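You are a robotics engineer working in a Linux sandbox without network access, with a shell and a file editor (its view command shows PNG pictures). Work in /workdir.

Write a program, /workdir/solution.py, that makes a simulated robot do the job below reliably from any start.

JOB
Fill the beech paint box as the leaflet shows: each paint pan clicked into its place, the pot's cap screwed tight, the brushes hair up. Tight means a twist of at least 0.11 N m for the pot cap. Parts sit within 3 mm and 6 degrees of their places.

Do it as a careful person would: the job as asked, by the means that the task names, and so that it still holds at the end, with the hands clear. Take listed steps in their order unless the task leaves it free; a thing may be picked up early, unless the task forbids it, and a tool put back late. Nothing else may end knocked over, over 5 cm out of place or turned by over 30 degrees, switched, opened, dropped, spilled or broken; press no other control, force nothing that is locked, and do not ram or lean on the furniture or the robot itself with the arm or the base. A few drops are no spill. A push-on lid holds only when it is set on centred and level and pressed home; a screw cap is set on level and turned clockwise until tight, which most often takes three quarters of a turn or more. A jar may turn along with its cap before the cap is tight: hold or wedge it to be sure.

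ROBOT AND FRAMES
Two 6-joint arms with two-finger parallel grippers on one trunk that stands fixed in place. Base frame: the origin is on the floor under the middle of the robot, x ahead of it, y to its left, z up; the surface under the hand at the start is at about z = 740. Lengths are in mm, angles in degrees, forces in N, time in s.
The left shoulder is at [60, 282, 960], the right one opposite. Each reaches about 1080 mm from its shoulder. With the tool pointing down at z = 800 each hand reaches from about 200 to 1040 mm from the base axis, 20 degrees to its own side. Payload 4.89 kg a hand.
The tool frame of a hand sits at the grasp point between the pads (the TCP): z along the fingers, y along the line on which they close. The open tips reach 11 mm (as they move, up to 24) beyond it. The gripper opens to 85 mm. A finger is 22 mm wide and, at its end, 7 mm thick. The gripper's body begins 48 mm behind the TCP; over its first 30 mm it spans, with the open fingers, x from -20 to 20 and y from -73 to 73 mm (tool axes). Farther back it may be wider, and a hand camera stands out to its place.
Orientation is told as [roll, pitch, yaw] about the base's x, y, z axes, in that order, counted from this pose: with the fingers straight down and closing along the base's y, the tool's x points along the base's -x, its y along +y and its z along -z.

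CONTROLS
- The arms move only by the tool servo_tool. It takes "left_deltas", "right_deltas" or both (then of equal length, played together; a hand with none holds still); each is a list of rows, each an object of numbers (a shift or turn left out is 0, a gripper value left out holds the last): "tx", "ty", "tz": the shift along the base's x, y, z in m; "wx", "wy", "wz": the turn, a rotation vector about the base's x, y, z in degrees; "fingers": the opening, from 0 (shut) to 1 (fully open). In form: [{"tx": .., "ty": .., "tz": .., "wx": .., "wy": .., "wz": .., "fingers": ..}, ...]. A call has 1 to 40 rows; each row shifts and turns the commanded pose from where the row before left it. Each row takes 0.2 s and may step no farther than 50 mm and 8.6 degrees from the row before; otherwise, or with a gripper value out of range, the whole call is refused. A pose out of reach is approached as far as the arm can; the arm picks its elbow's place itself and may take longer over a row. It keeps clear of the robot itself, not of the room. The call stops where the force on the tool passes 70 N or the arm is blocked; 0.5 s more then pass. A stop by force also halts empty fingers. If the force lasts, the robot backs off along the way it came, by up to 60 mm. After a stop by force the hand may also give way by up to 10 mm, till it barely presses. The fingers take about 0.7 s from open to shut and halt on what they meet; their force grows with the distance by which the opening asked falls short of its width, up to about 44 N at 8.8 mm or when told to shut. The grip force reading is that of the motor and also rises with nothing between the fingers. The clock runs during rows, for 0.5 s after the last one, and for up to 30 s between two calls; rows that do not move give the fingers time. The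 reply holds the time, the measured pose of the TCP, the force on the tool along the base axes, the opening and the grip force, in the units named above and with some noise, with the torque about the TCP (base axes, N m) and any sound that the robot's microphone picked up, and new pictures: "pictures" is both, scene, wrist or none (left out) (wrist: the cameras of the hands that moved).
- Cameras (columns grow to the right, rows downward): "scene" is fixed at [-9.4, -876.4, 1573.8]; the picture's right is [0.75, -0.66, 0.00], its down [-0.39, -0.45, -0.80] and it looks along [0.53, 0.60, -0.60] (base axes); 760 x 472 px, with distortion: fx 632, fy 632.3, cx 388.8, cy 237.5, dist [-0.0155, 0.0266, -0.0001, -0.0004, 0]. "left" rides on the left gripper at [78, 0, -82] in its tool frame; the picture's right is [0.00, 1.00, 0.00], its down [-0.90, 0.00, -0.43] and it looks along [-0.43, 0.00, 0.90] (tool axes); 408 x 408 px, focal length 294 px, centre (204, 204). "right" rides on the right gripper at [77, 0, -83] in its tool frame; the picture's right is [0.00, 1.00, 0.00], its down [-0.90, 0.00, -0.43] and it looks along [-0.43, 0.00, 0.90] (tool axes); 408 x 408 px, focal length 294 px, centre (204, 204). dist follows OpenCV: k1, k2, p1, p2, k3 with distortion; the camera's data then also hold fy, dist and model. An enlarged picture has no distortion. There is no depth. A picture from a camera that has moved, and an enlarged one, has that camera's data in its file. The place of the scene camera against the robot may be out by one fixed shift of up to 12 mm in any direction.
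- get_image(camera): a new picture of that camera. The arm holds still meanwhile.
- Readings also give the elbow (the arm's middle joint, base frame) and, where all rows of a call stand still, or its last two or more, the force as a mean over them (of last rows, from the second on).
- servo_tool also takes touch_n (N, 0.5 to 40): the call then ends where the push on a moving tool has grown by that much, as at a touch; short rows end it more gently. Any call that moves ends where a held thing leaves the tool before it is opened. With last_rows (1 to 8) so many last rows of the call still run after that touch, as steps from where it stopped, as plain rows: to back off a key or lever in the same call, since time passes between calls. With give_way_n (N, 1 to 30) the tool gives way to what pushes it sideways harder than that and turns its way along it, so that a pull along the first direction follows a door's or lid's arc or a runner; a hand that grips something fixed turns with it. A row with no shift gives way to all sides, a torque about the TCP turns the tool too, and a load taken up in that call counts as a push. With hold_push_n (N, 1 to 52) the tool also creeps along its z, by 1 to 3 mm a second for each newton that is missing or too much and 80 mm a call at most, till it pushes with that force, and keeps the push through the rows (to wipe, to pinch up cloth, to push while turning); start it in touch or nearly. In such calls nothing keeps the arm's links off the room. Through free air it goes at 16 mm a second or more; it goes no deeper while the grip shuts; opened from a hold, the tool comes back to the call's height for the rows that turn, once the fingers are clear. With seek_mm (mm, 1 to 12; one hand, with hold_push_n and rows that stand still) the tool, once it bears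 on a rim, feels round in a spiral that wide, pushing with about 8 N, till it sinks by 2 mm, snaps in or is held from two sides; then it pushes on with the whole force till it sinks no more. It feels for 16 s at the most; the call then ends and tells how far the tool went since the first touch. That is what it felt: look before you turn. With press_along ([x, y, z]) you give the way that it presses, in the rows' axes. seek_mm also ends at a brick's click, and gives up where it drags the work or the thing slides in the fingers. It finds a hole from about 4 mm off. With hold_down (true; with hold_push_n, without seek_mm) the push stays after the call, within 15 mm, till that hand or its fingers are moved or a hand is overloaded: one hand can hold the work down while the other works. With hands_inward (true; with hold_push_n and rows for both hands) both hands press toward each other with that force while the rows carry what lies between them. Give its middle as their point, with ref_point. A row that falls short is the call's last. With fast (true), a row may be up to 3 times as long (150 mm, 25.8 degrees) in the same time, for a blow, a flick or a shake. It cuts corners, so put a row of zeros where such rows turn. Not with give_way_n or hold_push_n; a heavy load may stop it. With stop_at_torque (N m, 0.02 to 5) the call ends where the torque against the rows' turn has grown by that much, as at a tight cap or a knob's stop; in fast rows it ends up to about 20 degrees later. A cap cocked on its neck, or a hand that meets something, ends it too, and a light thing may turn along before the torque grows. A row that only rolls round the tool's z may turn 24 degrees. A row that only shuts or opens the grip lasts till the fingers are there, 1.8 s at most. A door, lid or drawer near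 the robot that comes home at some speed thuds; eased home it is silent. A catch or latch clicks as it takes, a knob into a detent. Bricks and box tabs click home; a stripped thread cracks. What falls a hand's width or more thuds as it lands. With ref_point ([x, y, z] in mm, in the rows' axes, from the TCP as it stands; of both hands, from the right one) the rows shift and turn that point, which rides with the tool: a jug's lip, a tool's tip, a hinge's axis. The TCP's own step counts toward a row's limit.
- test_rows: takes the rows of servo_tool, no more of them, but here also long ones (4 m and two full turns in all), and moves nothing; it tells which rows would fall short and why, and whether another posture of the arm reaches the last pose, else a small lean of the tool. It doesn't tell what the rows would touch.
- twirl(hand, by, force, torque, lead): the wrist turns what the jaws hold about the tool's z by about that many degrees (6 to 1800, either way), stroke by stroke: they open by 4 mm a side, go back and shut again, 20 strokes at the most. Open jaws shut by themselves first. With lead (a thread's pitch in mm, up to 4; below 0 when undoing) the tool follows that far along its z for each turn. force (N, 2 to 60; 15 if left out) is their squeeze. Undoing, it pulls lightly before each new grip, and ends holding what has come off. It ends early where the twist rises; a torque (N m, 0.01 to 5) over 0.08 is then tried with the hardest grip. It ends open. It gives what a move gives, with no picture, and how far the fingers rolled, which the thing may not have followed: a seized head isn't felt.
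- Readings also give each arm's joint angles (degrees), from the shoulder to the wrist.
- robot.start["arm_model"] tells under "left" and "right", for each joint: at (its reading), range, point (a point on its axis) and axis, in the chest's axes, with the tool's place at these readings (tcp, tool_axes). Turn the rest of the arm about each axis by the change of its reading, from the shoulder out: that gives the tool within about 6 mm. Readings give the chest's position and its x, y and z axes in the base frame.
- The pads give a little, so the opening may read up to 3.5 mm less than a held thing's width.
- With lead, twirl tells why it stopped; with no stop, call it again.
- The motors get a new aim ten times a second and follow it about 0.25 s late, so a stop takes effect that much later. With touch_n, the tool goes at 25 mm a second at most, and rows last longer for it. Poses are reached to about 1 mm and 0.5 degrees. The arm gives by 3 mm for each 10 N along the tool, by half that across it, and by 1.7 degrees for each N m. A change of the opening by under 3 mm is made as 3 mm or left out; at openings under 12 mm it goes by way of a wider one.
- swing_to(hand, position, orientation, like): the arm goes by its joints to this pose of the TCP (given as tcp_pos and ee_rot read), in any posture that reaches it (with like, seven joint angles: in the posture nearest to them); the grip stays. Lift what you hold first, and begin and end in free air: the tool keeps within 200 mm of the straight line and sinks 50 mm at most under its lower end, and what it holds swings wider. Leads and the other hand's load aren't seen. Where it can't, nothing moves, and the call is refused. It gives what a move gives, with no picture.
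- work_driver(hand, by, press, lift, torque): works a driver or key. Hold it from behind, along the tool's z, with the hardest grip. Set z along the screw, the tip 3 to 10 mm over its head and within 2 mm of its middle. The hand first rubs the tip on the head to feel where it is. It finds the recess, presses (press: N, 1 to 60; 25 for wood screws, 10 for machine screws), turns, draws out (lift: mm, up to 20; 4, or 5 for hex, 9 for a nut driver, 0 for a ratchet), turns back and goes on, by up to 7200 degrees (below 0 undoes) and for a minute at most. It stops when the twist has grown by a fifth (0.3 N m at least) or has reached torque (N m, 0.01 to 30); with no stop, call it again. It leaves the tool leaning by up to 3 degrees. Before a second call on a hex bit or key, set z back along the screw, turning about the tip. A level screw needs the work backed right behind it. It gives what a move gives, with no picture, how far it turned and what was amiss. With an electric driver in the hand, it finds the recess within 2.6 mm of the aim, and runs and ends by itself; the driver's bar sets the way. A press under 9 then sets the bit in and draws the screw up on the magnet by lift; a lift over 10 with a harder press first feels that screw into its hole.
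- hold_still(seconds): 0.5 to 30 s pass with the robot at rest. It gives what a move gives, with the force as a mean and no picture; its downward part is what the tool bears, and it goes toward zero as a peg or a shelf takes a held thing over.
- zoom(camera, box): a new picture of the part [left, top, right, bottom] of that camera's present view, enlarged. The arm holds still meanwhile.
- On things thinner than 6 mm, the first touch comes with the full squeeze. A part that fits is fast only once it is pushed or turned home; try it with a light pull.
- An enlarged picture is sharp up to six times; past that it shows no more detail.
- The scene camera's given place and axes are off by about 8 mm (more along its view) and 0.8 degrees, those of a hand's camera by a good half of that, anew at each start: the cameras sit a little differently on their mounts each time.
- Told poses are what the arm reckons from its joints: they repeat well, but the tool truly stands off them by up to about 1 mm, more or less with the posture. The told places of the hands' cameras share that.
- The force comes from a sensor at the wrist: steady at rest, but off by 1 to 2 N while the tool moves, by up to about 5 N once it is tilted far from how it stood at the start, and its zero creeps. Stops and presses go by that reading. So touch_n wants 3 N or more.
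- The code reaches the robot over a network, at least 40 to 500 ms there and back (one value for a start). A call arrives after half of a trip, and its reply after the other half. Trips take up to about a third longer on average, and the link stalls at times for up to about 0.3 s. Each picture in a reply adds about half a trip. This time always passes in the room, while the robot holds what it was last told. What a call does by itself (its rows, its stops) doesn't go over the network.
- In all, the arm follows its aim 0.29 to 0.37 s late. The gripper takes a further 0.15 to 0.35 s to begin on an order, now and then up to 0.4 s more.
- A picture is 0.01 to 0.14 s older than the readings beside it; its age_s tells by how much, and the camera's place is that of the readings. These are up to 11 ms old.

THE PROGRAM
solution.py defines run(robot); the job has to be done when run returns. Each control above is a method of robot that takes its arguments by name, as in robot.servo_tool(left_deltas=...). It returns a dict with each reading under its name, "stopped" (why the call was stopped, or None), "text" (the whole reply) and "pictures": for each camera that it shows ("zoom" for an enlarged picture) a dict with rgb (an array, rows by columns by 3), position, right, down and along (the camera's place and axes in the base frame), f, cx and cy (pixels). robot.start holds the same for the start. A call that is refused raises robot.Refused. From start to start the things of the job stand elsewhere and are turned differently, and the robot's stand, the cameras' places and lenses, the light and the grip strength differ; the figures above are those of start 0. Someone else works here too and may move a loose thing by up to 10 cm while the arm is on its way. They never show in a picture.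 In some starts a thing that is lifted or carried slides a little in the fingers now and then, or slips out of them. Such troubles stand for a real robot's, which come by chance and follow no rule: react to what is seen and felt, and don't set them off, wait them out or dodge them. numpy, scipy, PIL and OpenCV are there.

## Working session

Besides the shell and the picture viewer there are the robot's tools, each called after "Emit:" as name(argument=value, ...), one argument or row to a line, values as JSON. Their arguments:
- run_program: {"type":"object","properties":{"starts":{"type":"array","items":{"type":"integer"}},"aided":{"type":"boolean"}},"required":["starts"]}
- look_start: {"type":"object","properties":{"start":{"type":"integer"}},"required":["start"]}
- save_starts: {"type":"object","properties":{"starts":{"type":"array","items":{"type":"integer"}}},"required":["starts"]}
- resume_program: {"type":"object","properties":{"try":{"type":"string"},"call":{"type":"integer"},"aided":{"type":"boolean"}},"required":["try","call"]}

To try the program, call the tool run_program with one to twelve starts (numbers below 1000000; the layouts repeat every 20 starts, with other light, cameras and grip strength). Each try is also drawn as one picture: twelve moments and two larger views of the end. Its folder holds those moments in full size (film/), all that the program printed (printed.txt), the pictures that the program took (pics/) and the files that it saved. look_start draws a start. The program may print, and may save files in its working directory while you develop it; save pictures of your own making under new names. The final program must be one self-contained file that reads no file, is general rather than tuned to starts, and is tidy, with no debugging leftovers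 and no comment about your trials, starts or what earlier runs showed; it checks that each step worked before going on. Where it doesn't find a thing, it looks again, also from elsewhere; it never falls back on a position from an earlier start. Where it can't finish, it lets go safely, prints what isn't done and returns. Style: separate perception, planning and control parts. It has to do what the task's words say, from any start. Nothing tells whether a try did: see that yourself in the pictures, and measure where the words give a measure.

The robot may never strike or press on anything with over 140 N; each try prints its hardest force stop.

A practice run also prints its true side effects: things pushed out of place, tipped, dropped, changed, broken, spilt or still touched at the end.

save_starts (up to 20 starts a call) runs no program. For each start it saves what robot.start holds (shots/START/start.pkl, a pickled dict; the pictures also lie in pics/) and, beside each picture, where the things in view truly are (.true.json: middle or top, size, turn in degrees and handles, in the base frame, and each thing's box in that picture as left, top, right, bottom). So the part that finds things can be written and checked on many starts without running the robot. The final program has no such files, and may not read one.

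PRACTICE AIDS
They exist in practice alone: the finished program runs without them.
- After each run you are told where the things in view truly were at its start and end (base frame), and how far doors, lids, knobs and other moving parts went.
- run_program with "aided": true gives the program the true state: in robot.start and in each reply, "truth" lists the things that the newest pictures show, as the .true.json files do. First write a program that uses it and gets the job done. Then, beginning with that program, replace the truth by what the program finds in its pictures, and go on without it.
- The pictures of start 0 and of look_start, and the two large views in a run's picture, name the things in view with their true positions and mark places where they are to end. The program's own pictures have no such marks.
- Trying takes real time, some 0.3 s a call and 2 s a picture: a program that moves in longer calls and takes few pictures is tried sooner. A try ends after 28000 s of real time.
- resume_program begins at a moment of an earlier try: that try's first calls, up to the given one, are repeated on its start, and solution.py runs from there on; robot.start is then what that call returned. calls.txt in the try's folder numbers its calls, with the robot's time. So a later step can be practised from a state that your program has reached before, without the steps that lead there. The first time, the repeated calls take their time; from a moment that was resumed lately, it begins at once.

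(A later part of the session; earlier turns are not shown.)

```bash
cd /workdir && ls -la dev && wc -l dev/p*.py dev/debug.py && cat dev/p0*.py dev/p1*.py
```

```text
total 332
drwxr-xr-x  3 agent agent  4096 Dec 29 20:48 .
drwxr-xr-x 10 agent agent  4096 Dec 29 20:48 ..
-rw-r--r--  1 agent agent  3778 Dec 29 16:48 base.py
-rw-r--r--  1 agent agent  1125 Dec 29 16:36 boxfit.pkl
-rwxr-xr-x  1 agent agent   202 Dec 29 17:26 build.sh
-rw-r--r--  1 agent agent 22359 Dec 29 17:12 cols.pkl
-rw-r--r--  1 agent agent  3759 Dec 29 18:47 debug.py
-rw-r--r--  1 agent agent   189 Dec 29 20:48 ed.py
-rw-r--r--  1 agent agent  1367 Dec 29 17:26 exp1.py
-rw-r--r--  1 agent agent  1449 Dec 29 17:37 exp2.py
-rw-r--r--  1 agent agent   911 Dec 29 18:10 exp3.py
-rw-r--r--  1 agent agent  1274 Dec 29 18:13 exp4.py
-rw-r--r--  1 agent agent   310 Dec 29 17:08 eye0.pkl
-rw-r--r--  1 agent agent  4522 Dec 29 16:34 fitbox.py
-rw-r--r--  1 agent agent  3164 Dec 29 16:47 kin.py
-rw-r--r--  1 agent agent  2266 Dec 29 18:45 lib.py
-rw-r--r--  1 agent agent   518 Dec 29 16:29 mont.py
drwxr-xr-x  2 agent agent  4096 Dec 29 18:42 old1
-rw-r--r--  1 agent agent  1043 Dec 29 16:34 ortho.py
-rw-r--r--  1 agent agent  8681 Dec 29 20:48 p0_geometry.py
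-rw-r--r--  1 agent agent  8942 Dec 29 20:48 p1_shapes.py
-rw-r--r--  1 agent agent 14781 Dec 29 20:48 p2_perception.py
-rw-r--r--  1 agent agent 15558 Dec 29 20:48 p3_scene.py
-rw-r--r--  1 agent agent 23912 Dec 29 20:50 p4_planning.py
-rw-r--r--  1 agent agent 16472 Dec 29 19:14 p5_control.py
-rw-r--r--  1 agent agent 14375 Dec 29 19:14 p6_job.py
-rw-r--r--  1 agent agent   676 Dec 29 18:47 resume.py
-rw-r--r--  1 agent agent   876 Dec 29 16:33 show.py
-rw-r--r--  1 agent agent  1288 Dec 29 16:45 t1.py
-rw-r--r--  1 agent agent   460 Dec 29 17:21 t10.py
-rw-r--r--  1 agent agent  2650 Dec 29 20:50 t11.py
-rw-r--r--  1 agent agent   454 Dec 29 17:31 t12.py
-rw-r--r--  1 agent agent   414 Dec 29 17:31 t13.py
-rw-r--r--  1 agent agent  1725 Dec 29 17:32 t14.py
-rw-r--r--  1 agent agent  1613 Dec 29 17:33 t15.py
-rw-r--r--  1 agent agent  1386 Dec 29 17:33 t16.py
-rw-r--r--  1 agent agent   425 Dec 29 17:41 t17.py
-rw-r--r--  1 agent agent   651 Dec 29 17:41 t18.py
-rw-r--r--  1 agent agent   308 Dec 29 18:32 t19.py
-rw-r--r--  1 agent agent   767 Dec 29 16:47 t2.py
-rw-r--r--  1 agent agent   215 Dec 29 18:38 t20.py
-rw-r--r--  1 agent agent   474 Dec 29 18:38 t21.py
-rw-r--r--  1 agent agent   497 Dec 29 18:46 t22.py
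-rw-r--r--  1 agent agent   406 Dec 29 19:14 t23.py
-rw-r--r--  1 agent agent   407 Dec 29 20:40 t24.py
-rw-r--r--  1 agent agent   464 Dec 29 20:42 t25.py
-rw-r--r--  1 agent agent  1577 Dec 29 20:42 t26.py
-rw-r--r--  1 agent agent  1291 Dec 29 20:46 t27.py
-rw-r--r--  1 agent agent  1087 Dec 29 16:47 t3.py
-rw-r--r--  1 agent agent   956 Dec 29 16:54 t4.py
-rw-r--r--  1 agent agent  1047 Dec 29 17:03 t5.py
-rw-r--r--  1 agent agent   554 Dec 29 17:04 t6.py
-rw-r--r--  1 agent agent   838 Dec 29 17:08 t7.py
-rw-r--r--  1 agent agent   839 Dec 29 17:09 t8.py
-rw-r--r--  1 agent agent  1990 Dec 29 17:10 t9.py
   245 dev/p0_geometry.py
   192 dev/p1_shapes.py
   316 dev/p2_perception.py
   321 dev/p3_scene.py
   491 dev/p4_planning.py
   356 dev/p5_control.py
   319 dev/p6_job.py
    66 dev/debug.py
  2306 total
"""Fill the beech paint box as its leaflet shows.

The file has four parts: geometry (frames, solids, the known shapes of the things),
perception (pictures to poses), planning (poses to safe arm motions) and control
(the robot calls, and the job itself).  Lengths are in mm and angles in degrees.
"""
from copy import copy
from dataclasses import dataclass, field, replace
from functools import cached_property, lru_cache
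from itertools import chain, combinations, product
from operator import itemgetter

import cv2
import numpy as np
from numpy.lib.stride_tricks import sliding_window_view
from scipy.optimize import least_squares, linear_sum_assignment
from scipy.spatial import ConvexHull
from scipy.spatial.transform import Rotation, Slerp

# ======================================================================================
# Geometry
# ======================================================================================

X, Y, Z = np.eye(3)
FINGERS_DOWN = np.diag([-1.0, 1.0, -1.0])
first = itemgetter(0)


def rot(vector):
    """The rotation matrix of a rotation vector in degrees."""
    return cv2.Rodrigues(np.radians(np.asarray(vector, float)))[0]


def rotvec(matrix):
    """The rotation vector, in degrees, of a rotation matrix or a pose."""
    return Rotation.from_matrix(matrix[:3, :3]).as_rotvec(degrees=True)


def frame(position=(0, 0, 0), rotation=np.eye(3)):
    pose = np.eye(4)
    pose[:3, :3], pose[:3, 3] = rotation, position
    return pose


def level(position, yaw=0.0):
    return frame(position, rot(Z * yaw))


def turned(vector):
    return frame(rotation=rot(vector))


def shifted(pose, by):
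    """The pose moved along the base's axes."""
    return frame(by) @ pose


def swivelled(pose, pivot, turn):
    """The pose turned about a point, by a rotation vector along the base's axes."""
    return frame(pivot, rot(turn)) @ shifted(pose, -pivot)


def inverse(pose):
    return frame(-pose[:3, :3].T @ pose[:3, 3], pose[:3, :3].T)


def apply(pose, points):
    return np.asarray(points, float) @ pose[:3, :3].T + pose[:3, 3]


def norm(vectors):
    return np.linalg.norm(vectors, axis=-1)


def unit(vectors):
    return vectors / (norm(vectors)[..., None] + 1e-12)


def yaw_of(pose):
    return np.degrees(np.arctan2(pose[1, 0], pose[0, 0]))


def angle_between(a, b):
    return np.degrees(np.arccos(np.clip(unit(a) @ unit(b), -1, 1)))


def apart(a, b):
    """The level distance between two poses."""
    return norm(a[:2, 3] - b[:2, 3])


def alike(a, b, distance, angle):
    """Whether two poses differ by less than that."""
    return norm(a[:3, 3] - b[:3, 3]) < distance and norm(rotvec(a @ inverse(b))) < angle


def turn_between(a, b):
    """The least turn that takes one direction to another."""
    return unit(np.cross(a, b)) * angle_between(a, b)


def tilt_of(pose):
    return angle_between(pose[:3, 2], Z)


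def upward(pose):
    """The axis of a pose's own frame that points up most."""
    axis = np.argmax(abs(pose[2, :3]))
    return np.eye(3)[axis] * np.sign(pose[2, axis])


def block(x, y, z):
    """The corners of a block with these spans."""
    return np.array(list(product(x, y, z)), float)


def rectangle(x, y, z):
    return block(x, y, [z])[[0, 2, 3, 1]]


def circle(radius, z, centre=(0, 0), count=40):
    angles = np.linspace(0, 2 * np.pi, count, endpoint=False)
    return np.c_[radius * np.cos(angles), radius * np.sin(angles), 0 * angles] + [*centre, z]


def lathe(*profile, count=40):
    """The corners of a round solid, from (radius, z) pairs."""
    return np.vstack([circle(radius, z, count=count) for radius, z in profile])


class Solid:
    """A convex solid, with the edges that a camera can see on it.

    Its outline always counts as an edge; its sharp edges count if it has creases.
    Marks are closed lines on its top or bottom, like the rim of a pocket.
    """

    def __init__(self, corners, marks=(), creases=False, rounding=0.0, step=2.0):
        self.corners = np.asarray(corners, float)
        self.marks, self.creases, self.rounding, self.step = marks, creases, rounding, step
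        self.planes = np.unique(ConvexHull(self.corners).equations.round(4), axis=0)
        self.centre = (self.corners.min(0) + self.corners.max(0)) / 2
        self.radius = norm(self.corners - self.centre).max()

    def distance(self, points):
        """How far the points lie outside at least; below zero they are inside."""
        return (points @ self.planes[:, :3].T + self.planes[:, 3]).max(-1)

    def hides(self, eye, points, margin):
        """Which points the solid, grown by the margin, hides from the eye."""
        hidden = np.zeros(len(points), bool)
        rays = points - eye
        near = norm(np.cross(unit(rays), self.centre - eye)) < self.radius + 2 * abs(margin)
        rate = rays[near] @ self.planes[:, :3].T + 1e-9
        reach = (margin - self.planes[:, :3] @ eye - self.planes[:, 3]) / rate
        enters = np.where(rate < 0, reach, 0).max(1)
        leaves = np.where(rate > 0, reach, 1).min(1)
        hidden[near] = enters < np.minimum(leaves, 1)
        return hidden

    @cached_property
    def edges(self):
        """Rows of point, direction, the two faces' normals, length and whether it is sharp."""
        corners = self.corners
        if self.rounding:
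            ball = unit(block(*[range(-2, 3)] * 3))
            inner = corners - self.rounding * np.sign(corners - self.centre)
            corners = (inner[:, None] + self.rounding * ball).reshape(-1, 3)
        hull, lines = ConvexHull(corners), []
        normals = hull.equations[:, :3]
        for face, neighbours in enumerate(hull.neighbors):
            for opposite, other in enumerate(neighbours):
                cosine = normals[face] @ normals[other]
                if other > face and cosine < 0.9999:
                    a, b = corners[np.delete(hull.simplices[face], opposite)]
                    lines.append((a, b, normals[face], normals[other],
                                  self.creases and cosine < 0.5))
        for mark in self.marks:
            normal = Z * np.sign(mark[0, 2] - self.centre[2])
            lines += [(a, b, normal, normal, True) for a, b in zip(mark, np.roll(mark, 1, 0))]
        rows = []
        for a, b, face, other, sharp in lines:
            count = int(np.ceil(norm(b - a) / self.step))
            rows += [[*(a + (b - a) * (i + 0.5) / count), *unit(b - a), *face, *other,
                      norm(b - a) / count, sharp] for i in range(count)]
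        return np.array(rows)


@dataclass(eq=False)
class Shape:
    """Solids in a frame whose origin lies under the middle of the upright thing."""
    kind: str
    solids: list
    period: float = 360     # it looks the same when turned by this about its z; 0 if round
    face: np.ndarray = None  # points that show its colour
    grasp: np.ndarray = None  # where it is taken, if not by its middle

    @cached_property
    def corners(self):
        return np.vstack([solid.corners for solid in self.solids])

    @cached_property
    def centre(self):
        return (self.corners.min(0) + self.corners.max(0)) / 2

    @cached_property
    def size(self):
        return np.ptp(self.corners, axis=0)

    @cached_property
    def radius(self):
        return norm(self.corners - self.centre).max()

    @property
    def slender(self):
        return bool(self.size[2] > 5 * self.size[0])

    def middle(self, pose):
        return apply(pose, self.centre)

    def lowest(self, pose):
        return apply(pose, self.corners)[:, 2].min()

    def lowered(self, pose, height):
        """The pose moved up or down until its lowest point is at this height."""
        return shifted(pose, Z * (height - self.lowest(pose)))

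    def bottom(self, up):
        """How far its lowest point lies along this direction of its own frame."""
        return (self.corners @ up).min()

    def resting(self, up, position, yaw):
        """Its pose on a level surface, with this direction of its own frame up."""
        tip_over = np.cross(up, Z) if abs(up[2]) < 0.5 else X
        pose = level(position, yaw) @ turned(tip_over * angle_between(up, Z))
        return pose @ frame(-self.centre + up * (self.centre @ up - self.bottom(up)))

    def settled(self, pose):
        """The pose with a round thing's x turned up, and made level if it nearly is."""
        if not self.period:
            pose = pose @ turned(Z * np.degrees(np.arctan2(pose[2, 1], pose[2, 0])))
        up = pose[:3, :3] @ upward(pose)
        if np.radians(angle_between(up, Z)) * self.radius < 1.2:
            pose = swivelled(pose, self.middle(pose), turn_between(up, Z))
        return pose


def both(half):
    return -half, half


def patch(x, y, z):
    return block(np.linspace(*x, 7), np.linspace(*y, 7), [z])


def brush_shape(kind, tip):
    handle = Solid(lathe((2.8, 0), (4.2, 3), (4.35, 50), (3.9, 87.5), count=24))
    ferrule = Solid(lathe((3.7, 87.5), (3.35, 110), count=16))
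    hair = Solid(lathe((3.35, 110), (4.05, 115.3), *tip, count=12))
    face = lathe(*[(1.0, z) for z in range(10, 85, 4)], count=3)
    return Shape(kind, [handle, ferrule, hair], 0, face, Z * 52)


def easel(front, half_width):
    foot = block((front, 520), both(half_width), [0])
    return Solid(np.vstack([foot, block((front + 135, 520), both(half_width), [265])]), step=20)


BOARD_TOP = 20.0
BOX = Shape("paint box", [
    Solid(block(both(125), both(76.5), (0, BOARD_TOP)), creases=True, step=3, marks=[
        rectangle((-25.94, 17.74), (48.75, 68.32), BOARD_TOP),
        rectangle((64.23, 101.76), (15.81, 53.24), BOARD_TOP),
        circle(24.88, BOARD_TOP, (83.02, -35.57))]),
    Solid(block((-114.0, 25.25), (-7.83, 28.89), (BOARD_TOP, 24))),
    Solid(block((-114.0, 25.25), (-62.87, -26.23), (BOARD_TOP, 24))),
    Solid(block((-120.93, -42.32), (46.71, 72.34), (BOARD_TOP, 46)), creases=True, marks=[
        circle(5.24, 46, (x, 59.64), 24) for x in (-103.16, -60.16)])])
PAN = Shape("pan", [Solid(block(both(9.4), both(14.95), (0.1, 9.9)), creases=True, step=1.2,
                          marks=[rectangle(both(7.95), both(13.5), 10)])],
            180, patch(both(5), both(10), 10))
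ERASER = Shape("eraser", [Solid(block(both(21), both(9), (0, 16)), rounding=2)],
               180, patch(both(17), both(6), 16))
DISH = Shape("dish", [Solid(lathe((24, 0), (24, 17), count=60), creases=True, marks=[
    circle(21, 17, count=60)])], 0, circle(22.5, 17))
POT = Shape("pot", [Solid(block(both(18), both(18), (0, 35)), rounding=2),
                    Solid(lathe((13.5, 35), (13.5, 44)), creases=True, marks=[circle(10.4, 44)])],
            90, circle(12, 44), Z * 22)
CAP = Shape("cap", [Solid(lathe((17.1, 0), (17.1, 12.8), (16.1, 14)), creases=True, marks=[
    circle(16.7, 13.5), circle(14.6, 0)])], 0, patch(both(9), both(9), 14))
RED_BRUSH = brush_shape("red brush", [(2.6, 124.2), (0.4, 131)])
GREEN_BRUSH = brush_shape("green brush", [(3.7, 128.2)])
LEAFLET = Shape("leaflet", [easel(0, 212), easel(225, 330)])
BRUSH_REST = Shape("brush rest", [Solid(block((x - 5.5, x + 5.5), both(22), (0, 20)))
                                  for x in (25, 80)])
BRUSH_HEIGHT = 16.0
RESTING_UPS = {PAN: (Z, -Z, X, Y), ERASER: (Z, X), DISH: (Z, -Z, X), POT: (Z, -Z, X),
               CAP: (Z, -Z, X), RED_BRUSH: (X,), GREEN_BRUSH: (X,)}
TRUNK = Shape("trunk", [Solid(lathe((130, 0), (130, 1500), count=12))])
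OPEN = 85.0


def tip_reach(gap):
    """How far the finger tips reach beyond the TCP."""
    return np.interp(gap, [0, 8, 17, 30, 38.4, 47.2, 59.2, OPEN],
                     [23.9, 24.2, 24.1, 23.6, 22.6, 21.5, 19.2, 10.8])


@lru_cache(None)
def hand_shape(gap):
    """What a hand's camera sees of it, in the tool frame; the finger tips come first."""
    inner, tip = gap / 2, tip_reach(gap)
    finger = [(11, (inner, inner + 7.5), (tip - 37.5, tip)),
              (7, (inner, inner + 13.5), (tip - 40, tip - 6.5)),
              (14, (inner, inner + 32), (tip - 58, tip - 40)),
              (18, (min(inner, 10), max(inner + 33, 65)), (-92, tip - 50))]
    blocks = [block(both(x), side * np.array(y), z) for x, y, z in finger for side in (1, -1)]
    palm = block(both(20), both(42), (-95, -47))
    return Shape("hand", [Solid(corners) for corners in blocks + [palm]])


WRIST = [block((-54, -30), both(16), (-123, -79)), block((45, 101), both(16), (-123, -79))]


PAN_SHELL = (-0.05, 0.0, 0.1)


@dataclass(eq=False)
class Thing:
    name: str
    shape: Shape
    tint: tuple             # greenness, warmth and brightness against the table
    home: np.ndarray        # its pose in the frame of the box, or of its base
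    depth: float            # how far above its home it meets the rim of its seat
    proud: float = 0.0      # how far above its home it stands until it is clicked or screwed in
    base: "Thing" = None    # the thing that it goes on
    pose: np.ndarray = None
    fast: bool = False      # clicked in or screwed tight
    done: bool = False

    @property
    def entered(self):
        """Under this height above its home it is inside its seat."""
        return (self.proud + self.depth) / 2 + 1


def things_in_order():
    """The leaflet's parts in the order of its steps."""
    paints = {"yellow": (0.47, 1.42, -0.22), "orange": (-0.04, 1.34, -0.38),
              "red": (-0.64, 1.09, -0.62), "pink": (-0.52, 0.33, -0.02),
              "purple": (-0.60, -0.32, -0.47), "blue": (-0.31, -0.99, -0.55),
              "teal": (0.35, -0.97, -0.38), "green": (0.53, 0.0, -0.64),
              "beige": (0.05, 0.63, -0.07), "brown": (-0.16, 0.61, -0.71),
              "grey": (-0.07, -0.11, -0.20), "black": (-0.07, -0.03, -0.95)}
    slots = [(-44.38 + 22.8 * (k - 2.5), y, 21) for y in (10.53, -44.55) for k in range(6)]
    pans = [Thing(name + " pan", PAN, tint, frame(slot), 3, 1.7)
            for (name, tint), slot in zip(paints.items(), slots)]
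    pot = Thing("pot", POT, (-0.04, -0.11, 0.24), frame((83.0, 34.52, 8)), 12)
    return pans + [
        Thing("eraser", ERASER, (-0.29, 0.38, -0.03), frame((-4.1, 58.53, 15)), 5),
        Thing("dish", DISH, (-0.05, 0.01, 0.21), frame((83.02, -35.57, 15)), 5),
        pot,
        Thing("cap", CAP, (-0.04, -0.68, -0.21), frame(35 * Z), 9, 5, pot),
        Thing("red brush", RED_BRUSH, (-0.55, 0.9, -0.65), frame((-103.16, 59.64, 23)), 23),
        Thing("green brush", GREEN_BRUSH, (0.35, -0.35, -0.7), frame((-60.16, 59.64, 23)), 23)]


@dataclass
class World:
    """What is known to stand on the table."""
    things: list
    table: float = 740.0
    box: np.ndarray = None
    leaflet: np.ndarray = None
    brush_rests: dict = field(default_factory=dict)

    def move_box(self, pose):
        for thing in self.things:
            if thing.done:
                thing.pose = pose @ inverse(self.box) @ thing.pose
        self.box = pose

    def home(self, thing, like=None):
        """The thing's place, turned about its z as like the given pose as may be."""
        home = (thing.base.pose if thing.base else self.box) @ thing.home
        if like is None:
            return home
        yaw, period = yaw_of(inverse(home) @ like), thing.shape.period
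        return home @ turned(Z * (period * round(yaw / period) if period else yaw))

    def off_home(self, thing, pose):
        """How far aside from its place the thing's middle is, how far above, how far turned."""
        miss = inverse(self.home(thing, pose)) @ pose
        shift = thing.shape.middle(miss) - thing.shape.centre
        return norm(shift[:2]), shift[2], norm(rotvec(miss))

    def on_seat(self, thing, pose):
        """Whether this pose is the thing's place, but for the last press or turn."""
        aside, above, turn = self.off_home(thing, pose)
        return aside < 2.4 and turn < 6 and above < (thing.entered if thing.proud else 2.5)

    def stances(self, thing):
        """The poses that a thing may have in its place; a brush has room to lean."""
        home = self.home(thing, thing.pose)
        leans = block(*[(0, -3.5, 3.5)] * 2, [0]) if thing.shape.slender else [0 * Z]
        return [swivelled(home, apply(home, 10 * Z), lean) for lean in leans]

    def parts(self, *without):
        return [(thing.shape, thing.pose, 1.0) for thing in self.things
                if thing.pose is not None and thing not in without]

    def fixtures(self):
        bodies = [(BOX, self.box, 0.0), (LEAFLET, self.leaflet, 8.0)]
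        bodies += [(BRUSH_REST, pose, 0.5) for pose in self.brush_rests.values()]
        return [body for body in bodies if body[1] is not None]

    def obstacles(self, *without):
        return self.parts(*without) + self.fixtures() + [(TRUNK, frame(), 0.0)]

    def screens(self, thing):
        """What may hide the thing from a camera."""
        return self.parts(thing) + [(BOX, self.box, -0.5)]

    def distances(self, points, bodies, limit=30.0):
        """How far each point lies from the table and the bodies, up to the limit."""
        least = np.minimum(points[:, 2] - self.table, limit)
        for shape, pose, margin in bodies:
            near = norm(points - shape.middle(pose)) < shape.radius + margin + least
            if near.any():
                local = apply(inverse(pose), points[near])
                for solid in shape.solids:
                    least[near] = np.minimum(least[near], solid.distance(local) - margin)
        return least

    def room(self, points, margins, bodies):
        """By how much, up to 30, the points keep more than their margins from everything."""
        return (self.distances(points, bodies, margins + 30) - margins).min()
```

```bash
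cd /workdir && cat dev/p2*.py
```

```text
# ======================================================================================
# Perception
# ======================================================================================

def camera_pose(data):
    axes = np.array([data["right"], data["down"], data["along"]]).T
    return frame(data["position"], Rotation.from_matrix(axes).as_matrix())


@dataclass
class Eye:
    """A hand camera: its told place on the tool, and how it truly differs from that."""
    mount: np.ndarray
    error: np.ndarray = field(default_factory=frame)
    scale: float = 1.0
    doubt: float = 8.0      # how far off the hand may seem in its pictures
    middle: float = 0.0     # where along the tool's y it sees the middle between the fingers
    table_tint: tuple = (0.07, 0.0, 4.9)


class Picture:
    def __init__(self, data, eye, gap):
        self.rgb = np.asarray(data["rgb"], np.float32)
        self.eye, self.gap, self.told = eye, gap, camera_pose(data)
        self.told_focus, self.centre = data["f"], np.array([data["cx"], data["cy"]]) - 0.5
        self.tool = self.told @ inverse(eye.mount)
        self.size = np.array(self.rgb.shape[1::-1])
        self.blurs = {}

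    @property
    def pose(self):
        return self.told @ self.eye.error

    @property
    def focus(self):
        return self.told_focus * self.eye.scale

    @property
    def hand(self):
        """The hand in view; what lies between its fingers is left free."""
        return hand_shape(round(self.gap + 4.5)), self.tool, self.eye.doubt

    def seen_from(self, tool, gap):
        """The same camera at another pose of the tool, to tell what would be in view."""
        view = copy(self)
        view.tool, view.told, view.gap = tool, tool @ self.eye.mount, gap
        return view

    def project(self, points):
        local = apply(inverse(self.pose), points)
        return local[..., :2] / np.maximum(local[..., 2:], 1) * self.focus + self.centre

    def rays(self, pixels):
        across = (np.asarray(pixels, float) - self.centre) / self.focus
        return np.concatenate([across, np.ones_like(across[..., :1])], -1) @ self.pose[:3, :3].T

    def ground(self, pixels, height):
        """The points at this height that the pixels show."""
        rays, eye = self.rays(pixels), self.pose[:3, 3]
        return eye + rays * (height - eye[2]) / np.minimum(rays[..., 2:], -1e-3)

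    def density(self, point):
        """Pixels for each mm at this point."""
        return self.focus / apply(inverse(self.pose), point)[..., 2]

    def contains(self, pixels, border=0):
        return ((pixels >= border) & (pixels <= self.size - 1 - border)).all(-1)

    def blurred(self, sigma):
        octave = round(2 * np.log2(max(sigma, 0.7)))
        if octave not in self.blurs:
            self.blurs[octave] = cv2.GaussianBlur(self.rgb, (0, 0), 2 ** (octave / 2))
        return self.blurs[octave]

    def covered(self, bodies):
        """The mask of the pixels that these (shape, pose, margin) may cover."""
        mask = np.zeros(self.rgb.shape[:2], np.uint8)
        for shape, pose, margin in bodies:
            for solid in shape.solids:
                grown = solid.corners + margin * np.sign(solid.corners - solid.centre)
                points = apply(pose, grown)
                if apply(inverse(self.pose), points)[:, 2].max() > 40:
                    outline = cv2.convexHull(self.project(points).round().astype(np.int32))
                    cv2.fillConvexPoly(mask, outline, 1)
        return mask > 0


def sample(image, pixels):
    pixels = np.asarray(pixels, np.float32)
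    return cv2.remap(image, pixels[..., 0], pixels[..., 1], cv2.INTER_LINEAR,
                     borderMode=cv2.BORDER_REPLICATE)


# ---- Fitting a known shape to the edges in pictures ------------------------------------

def hidden(camera, points, bodies):
    """Which points the bodies, each (shape, pose, margin), hide from a camera at that place."""
    result = np.zeros(len(points), bool)
    for shape, pose, margin in bodies:
        back = inverse(pose)
        eye, local = apply(back, camera), apply(back, points)
        if norm(np.cross(unit(local - eye), shape.centre - eye)).min(initial=1e9) \
                < shape.radius + 2 * margin:
            for solid in shape.solids:
                result |= solid.hides(eye, local, margin)
    return result


def visible_edges(picture, shape, pose, bodies=()):
    """The shape's edge points in view: in its own frame, with their pixels, normals, lengths."""
    eye, parts = apply(inverse(pose), picture.pose[:3, 3]), []
    for solid in shape.solids:
        edges = solid.edges
        rays = eye - edges[:, :3]
        facing = [(rays * edges[:, k:k + 3]).sum(1) > 0 for k in (6, 9)]
        edges = edges[(facing[0] != facing[1]) | (facing[0] & (edges[:, 13] > 0))]
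        for other in shape.solids:
            if other is not solid:
                edges = edges[~other.hides(eye, edges[:, :3], -0.1)]
        parts.append(edges)
    edges = np.vstack(parts)
    edges = edges[picture.contains(picture.project(apply(pose, edges[:, :3])), 4)]
    edges = edges[~hidden(picture.pose[:3, 3], apply(pose, edges[:, :3]), bodies)]
    points = apply(pose, edges[:, :3])
    pixels = picture.project(points)
    along = picture.project(points + 0.1 * edges[:, 3:6] @ pose[:3, :3].T) - pixels
    lengths = edges[:, 12] * norm(along) / (0.1 * picture.density(points))
    return edges[:, :3], pixels, unit(along)[:, ::-1] * [1, -1], lengths


@dataclass
class Matches:
    """Edge points of a shape, and the lines in a picture on which they were found."""
    picture: Picture
    points: np.ndarray
    pixels: np.ndarray
    normals: np.ndarray
    weights: np.ndarray
    length: float

    def misses(self, pose):
        """How far, in mm, the points lie from their lines."""
        points = apply(pose, self.points)
        offsets = ((self.picture.project(points) - self.pixels) * self.normals).sum(1)
        return offsets / self.picture.density(points)

    def slopes(self, pose, pivot):
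        """How the misses change with a shift and with a turn about the pivot."""
        camera, points = self.picture.pose, apply(pose, self.points)
        local = apply(inverse(camera), points)
        depth = -(local[:, :2] * self.normals).sum(1) / local[:, 2]
        shift = np.c_[self.normals, depth] @ camera[:3, :3].T
        return np.c_[shift, np.radians(np.cross(points - pivot, shift))]


def match_edges(picture, shape, pose, radius, bodies):
    """Looks across each edge, up to the radius, for the clearest step in colour."""
    points, pixels, normals, lengths = visible_edges(picture, shape, pose, bodies)
    if len(points) == 0:
        return Matches(picture, points, pixels, normals, lengths, 0.0)
    reach = max(2.5, radius * np.median(picture.density(apply(pose, points))))
    count = int(np.clip(reach / 0.6, 5, 12))
    spacing = reach / count
    offsets = np.arange(-count - 1, count + 2) * spacing
    line = pixels[:, None] + normals[:, None] * offsets[:, None]
    beside = (normals[:, ::-1] * [1, -1])[:, None] * max(1.2, spacing)
    image = picture.blurred(0.8 * spacing)
    profile = sum(sample(image, line + k * beside) for k in (-1, 0, 1)) / 3
    steps = norm(profile[:, 2:] - profile[:, :-2])
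    peaks = (steps[:, 1:-1] >= steps[:, :-2]) & (steps[:, 1:-1] > steps[:, 2:])
    nearness = np.exp(-(offsets[2:-2] / reach) ** 2)
    best = (np.sqrt(steps[:, 1:-1]) * peaks * nearness).argmax(1)
    rows = np.arange(len(points))
    before, peak, after = (steps[rows, best + k] for k in range(3))
    found = offsets[best + 2] + spacing * np.clip(
        0.5 * (after - before) / np.maximum(2 * peak - before - after, 1e-6), -1, 1)
    contrast = peak / (profile[rows, best + 2].mean(1) + 25)
    weights = lengths * peaks[rows, best] * np.clip((contrast - 0.02) / 0.05, 0, 1)
    return Matches(picture, points, pixels + normals * found[:, None], normals, weights,
                   lengths.sum())


@dataclass
class Fit:
    pose: np.ndarray
    support: float      # the share of the edges in view that the pictures bear out
    length: float       # of the edges in view
    matches: list


def fit(pictures, shape, pose, radii, spread, bodies=(), prior=None, axes=np.eye(3)):
    """Fits a pose to the pictures' edges.

    The spread tells how far it may lie from the prior: three shifts and three turns,
    along the given axes.
    """
    prior = pose if prior is None else prior
    stiffness = np.kron(np.eye(2), axes.T) / np.array(spread)[:, None]
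    matches = []
    for radius in radii:
        matches = [match_edges(picture, shape, pose, radius, [picture.hand, *bodies])
                   for picture in pictures]
        weights = np.concatenate([each.weights for each in matches])
        for tolerance in (0.6 * radius, 0.3 * radius, 0.2 * radius):
            pivot = shape.middle(pose)
            misses = np.concatenate([each.misses(pose) for each in matches])
            slopes = np.vstack([each.slopes(pose, pivot) for each in matches])
            trust = weights / (1 + (misses / tolerance) ** 2) ** 2 / (0.7 * radius) ** 2
            drift = np.r_[pivot - shape.middle(prior), rotvec(pose @ inverse(prior))]
            step = -np.linalg.solve(
                slopes.T @ (slopes * trust[:, None]) + stiffness.T @ stiffness,
                slopes.T @ (misses * trust) + stiffness.T @ stiffness @ drift)
            pose = shifted(swivelled(pose, pivot, step[3:]), step[:3])
    length = sum(each.length for each in matches)
    close = [each.weights @ (abs(each.misses(pose)) < 0.6 * radii[-1]) for each in matches]
    return Fit(pose, sum(close) / (length + 10), length, matches)


class Clues:
    """Maps of a picture over which a shape can be slid by up to the reach.

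    The first twelve show edges, by their direction; the given layers follow them.
    """

    def __init__(self, picture, point, cell, reach, layers=()):
        self.picture = picture
        self.scale = min(1.0, 1 / (cell * picture.density(point)))
        self.span = int(np.ceil(reach * picture.density(point) * self.scale))
        image = np.log(self.shrunk(picture.blurred(0.6 / self.scale)) + 20)
        dx, dy = (cv2.Sobel(image, cv2.CV_32F, k, 1 - k, scale=0.25) for k in (1, 0))
        across = np.array([norm(dx * np.cos(angle) + dy * np.sin(angle))
                           for angle in np.arange(12) * np.pi / 12])
        edges = np.maximum(across - 1.5 * np.roll(across, 6, 0), 0)
        maps = np.float32([*(edges / (edges + 0.12)), *map(self.shrunk, layers)])
        maps = np.pad(maps, [(0, 0)] + [(self.span + 1, self.span + 1)] * 2)
        self.windows = sliding_window_view(maps, (2 * self.span + 1,) * 2, (1, 2))

    def shrunk(self, image):
        return cv2.resize(image, None, fx=self.scale, fy=self.scale)

    def sums(self, layers, pixels, weights):
        """For each shift, the weighted sum of what the layers show at the shifted pixels."""
        columns, rows = ((pixels + 0.5) * self.scale + 0.5).round().astype(int).T
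        return np.tensordot(np.float32(weights), self.windows[layers, rows, columns], 1)

    def edge_scores(self, shape, pose, bodies=()):
        _, pixels, normals, lengths = visible_edges(self.picture, shape, pose, bodies)
        bins = np.round(np.arctan2(normals[:, 1], normals[:, 0]) * 12 / np.pi).astype(int) % 12
        return self.sums(bins, pixels, lengths / (lengths.sum() + 10))

    def layer_scores(self, layer, points):
        pixels = self.picture.project(points)
        pixels = pixels[self.picture.contains(pixels, 4)]
        return self.sums(12 + layer, pixels, np.full(len(pixels), 1 / len(points)))

    def shifts(self, point, places):
        """The rows and columns of the scores that take the point to these places."""
        moves = (self.picture.project(places) - self.picture.project(point)) * self.scale
        return tuple(np.clip(moves.round().astype(int) + self.span, 0, 2 * self.span).T[::-1])


def search(picture, shape, poses, reach, cell, bodies=()):
    """The score and the pose whose edges fit best when shifted across the view."""
    clues = Clues(picture, shape.middle(poses[0]), cell, reach)
    scores, pose = max(((clues.edge_scores(shape, pose, [picture.hand, *bodies]), pose)
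                        for pose in poses), key=lambda option: option[0].max())
    shift = np.array(np.unravel_index(scores.argmax(), scores.shape))[::-1] - clues.span
    shift = shift / clues.scale / picture.density(shape.middle(pose))
    return scores.max(), shifted(pose, picture.pose[:3, :2] @ shift)


def finger_middle(pictures):
    """Where along the tool's y the pictures show the middle between the open fingers."""
    shifts, sides = [], []
    for picture in pictures:
        tool, tips = picture.tool, Shape("tips", hand_shape(round(picture.gap)).solids[:2])
        matches = match_edges(picture, tips, tool, 2.5, [])
        slopes = matches.slopes(tool, tool[:3, 3])[:, :3] @ tool[:3, 1]
        inner = (abs(slopes) > 0.8) & (abs(matches.points[:, 1]) < picture.gap / 2 + 3) \
            & (matches.weights > 0)
        shifts.extend(-matches.misses(tool)[inner] / slopes[inner])
        sides.extend(matches.points[inner, 1] > 0)
    return np.mean([np.median(np.compress(np.equal(sides, side), shifts)) for side in (0, 1)])


def agreed_matches(result):
    """The fit's matches, without those that it doesn't bear out."""
    return [replace(each, weights=each.weights * (abs(each.misses(result.pose)) < 0.3))
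            for each in result.matches]


def calibrate(eye, views, box, height_doubt):
    """Finds the camera's true mounting and focus from views of the box, each a list of matches.

    The arm stands a little off its told pose in each view.  Returns the box's pose, and by
    how many times the usual amount the views disagree.
    """
    spread = np.r_[5, 5, 5, 1, 1, 1, 0.7, 30, 30, height_doubt, 0.15, 0.15, 10,
                   np.tile([0.5, 0.5, 0.5, 0.1, 0.1, 0.1], len(views))]

    def misses(values):
        eye.error, eye.scale = frame(values[:3], rot(values[3:6])), 1 + values[6] / 100
        result = [values / spread]
        for view, slack in zip(views, values[13:].reshape(-1, 6)):
            tool = view[0].picture.tool
            pose = (tool @ frame(slack[:3], rot(slack[3:])) @ inverse(tool)
                    @ box @ frame(values[7:10], rot(values[10:13])))
            result += [each.misses(pose) * np.sqrt(each.weights) / 1.5 for each in view]
        return np.concatenate(result)

    values = least_squares(misses, np.zeros(len(spread))).x
    disagreement = abs(misses(values)[13:len(spread)]).max()
    eye.doubt = 1.5
    return box @ frame(values[7:10], rot(values[10:13])), disagreement
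```

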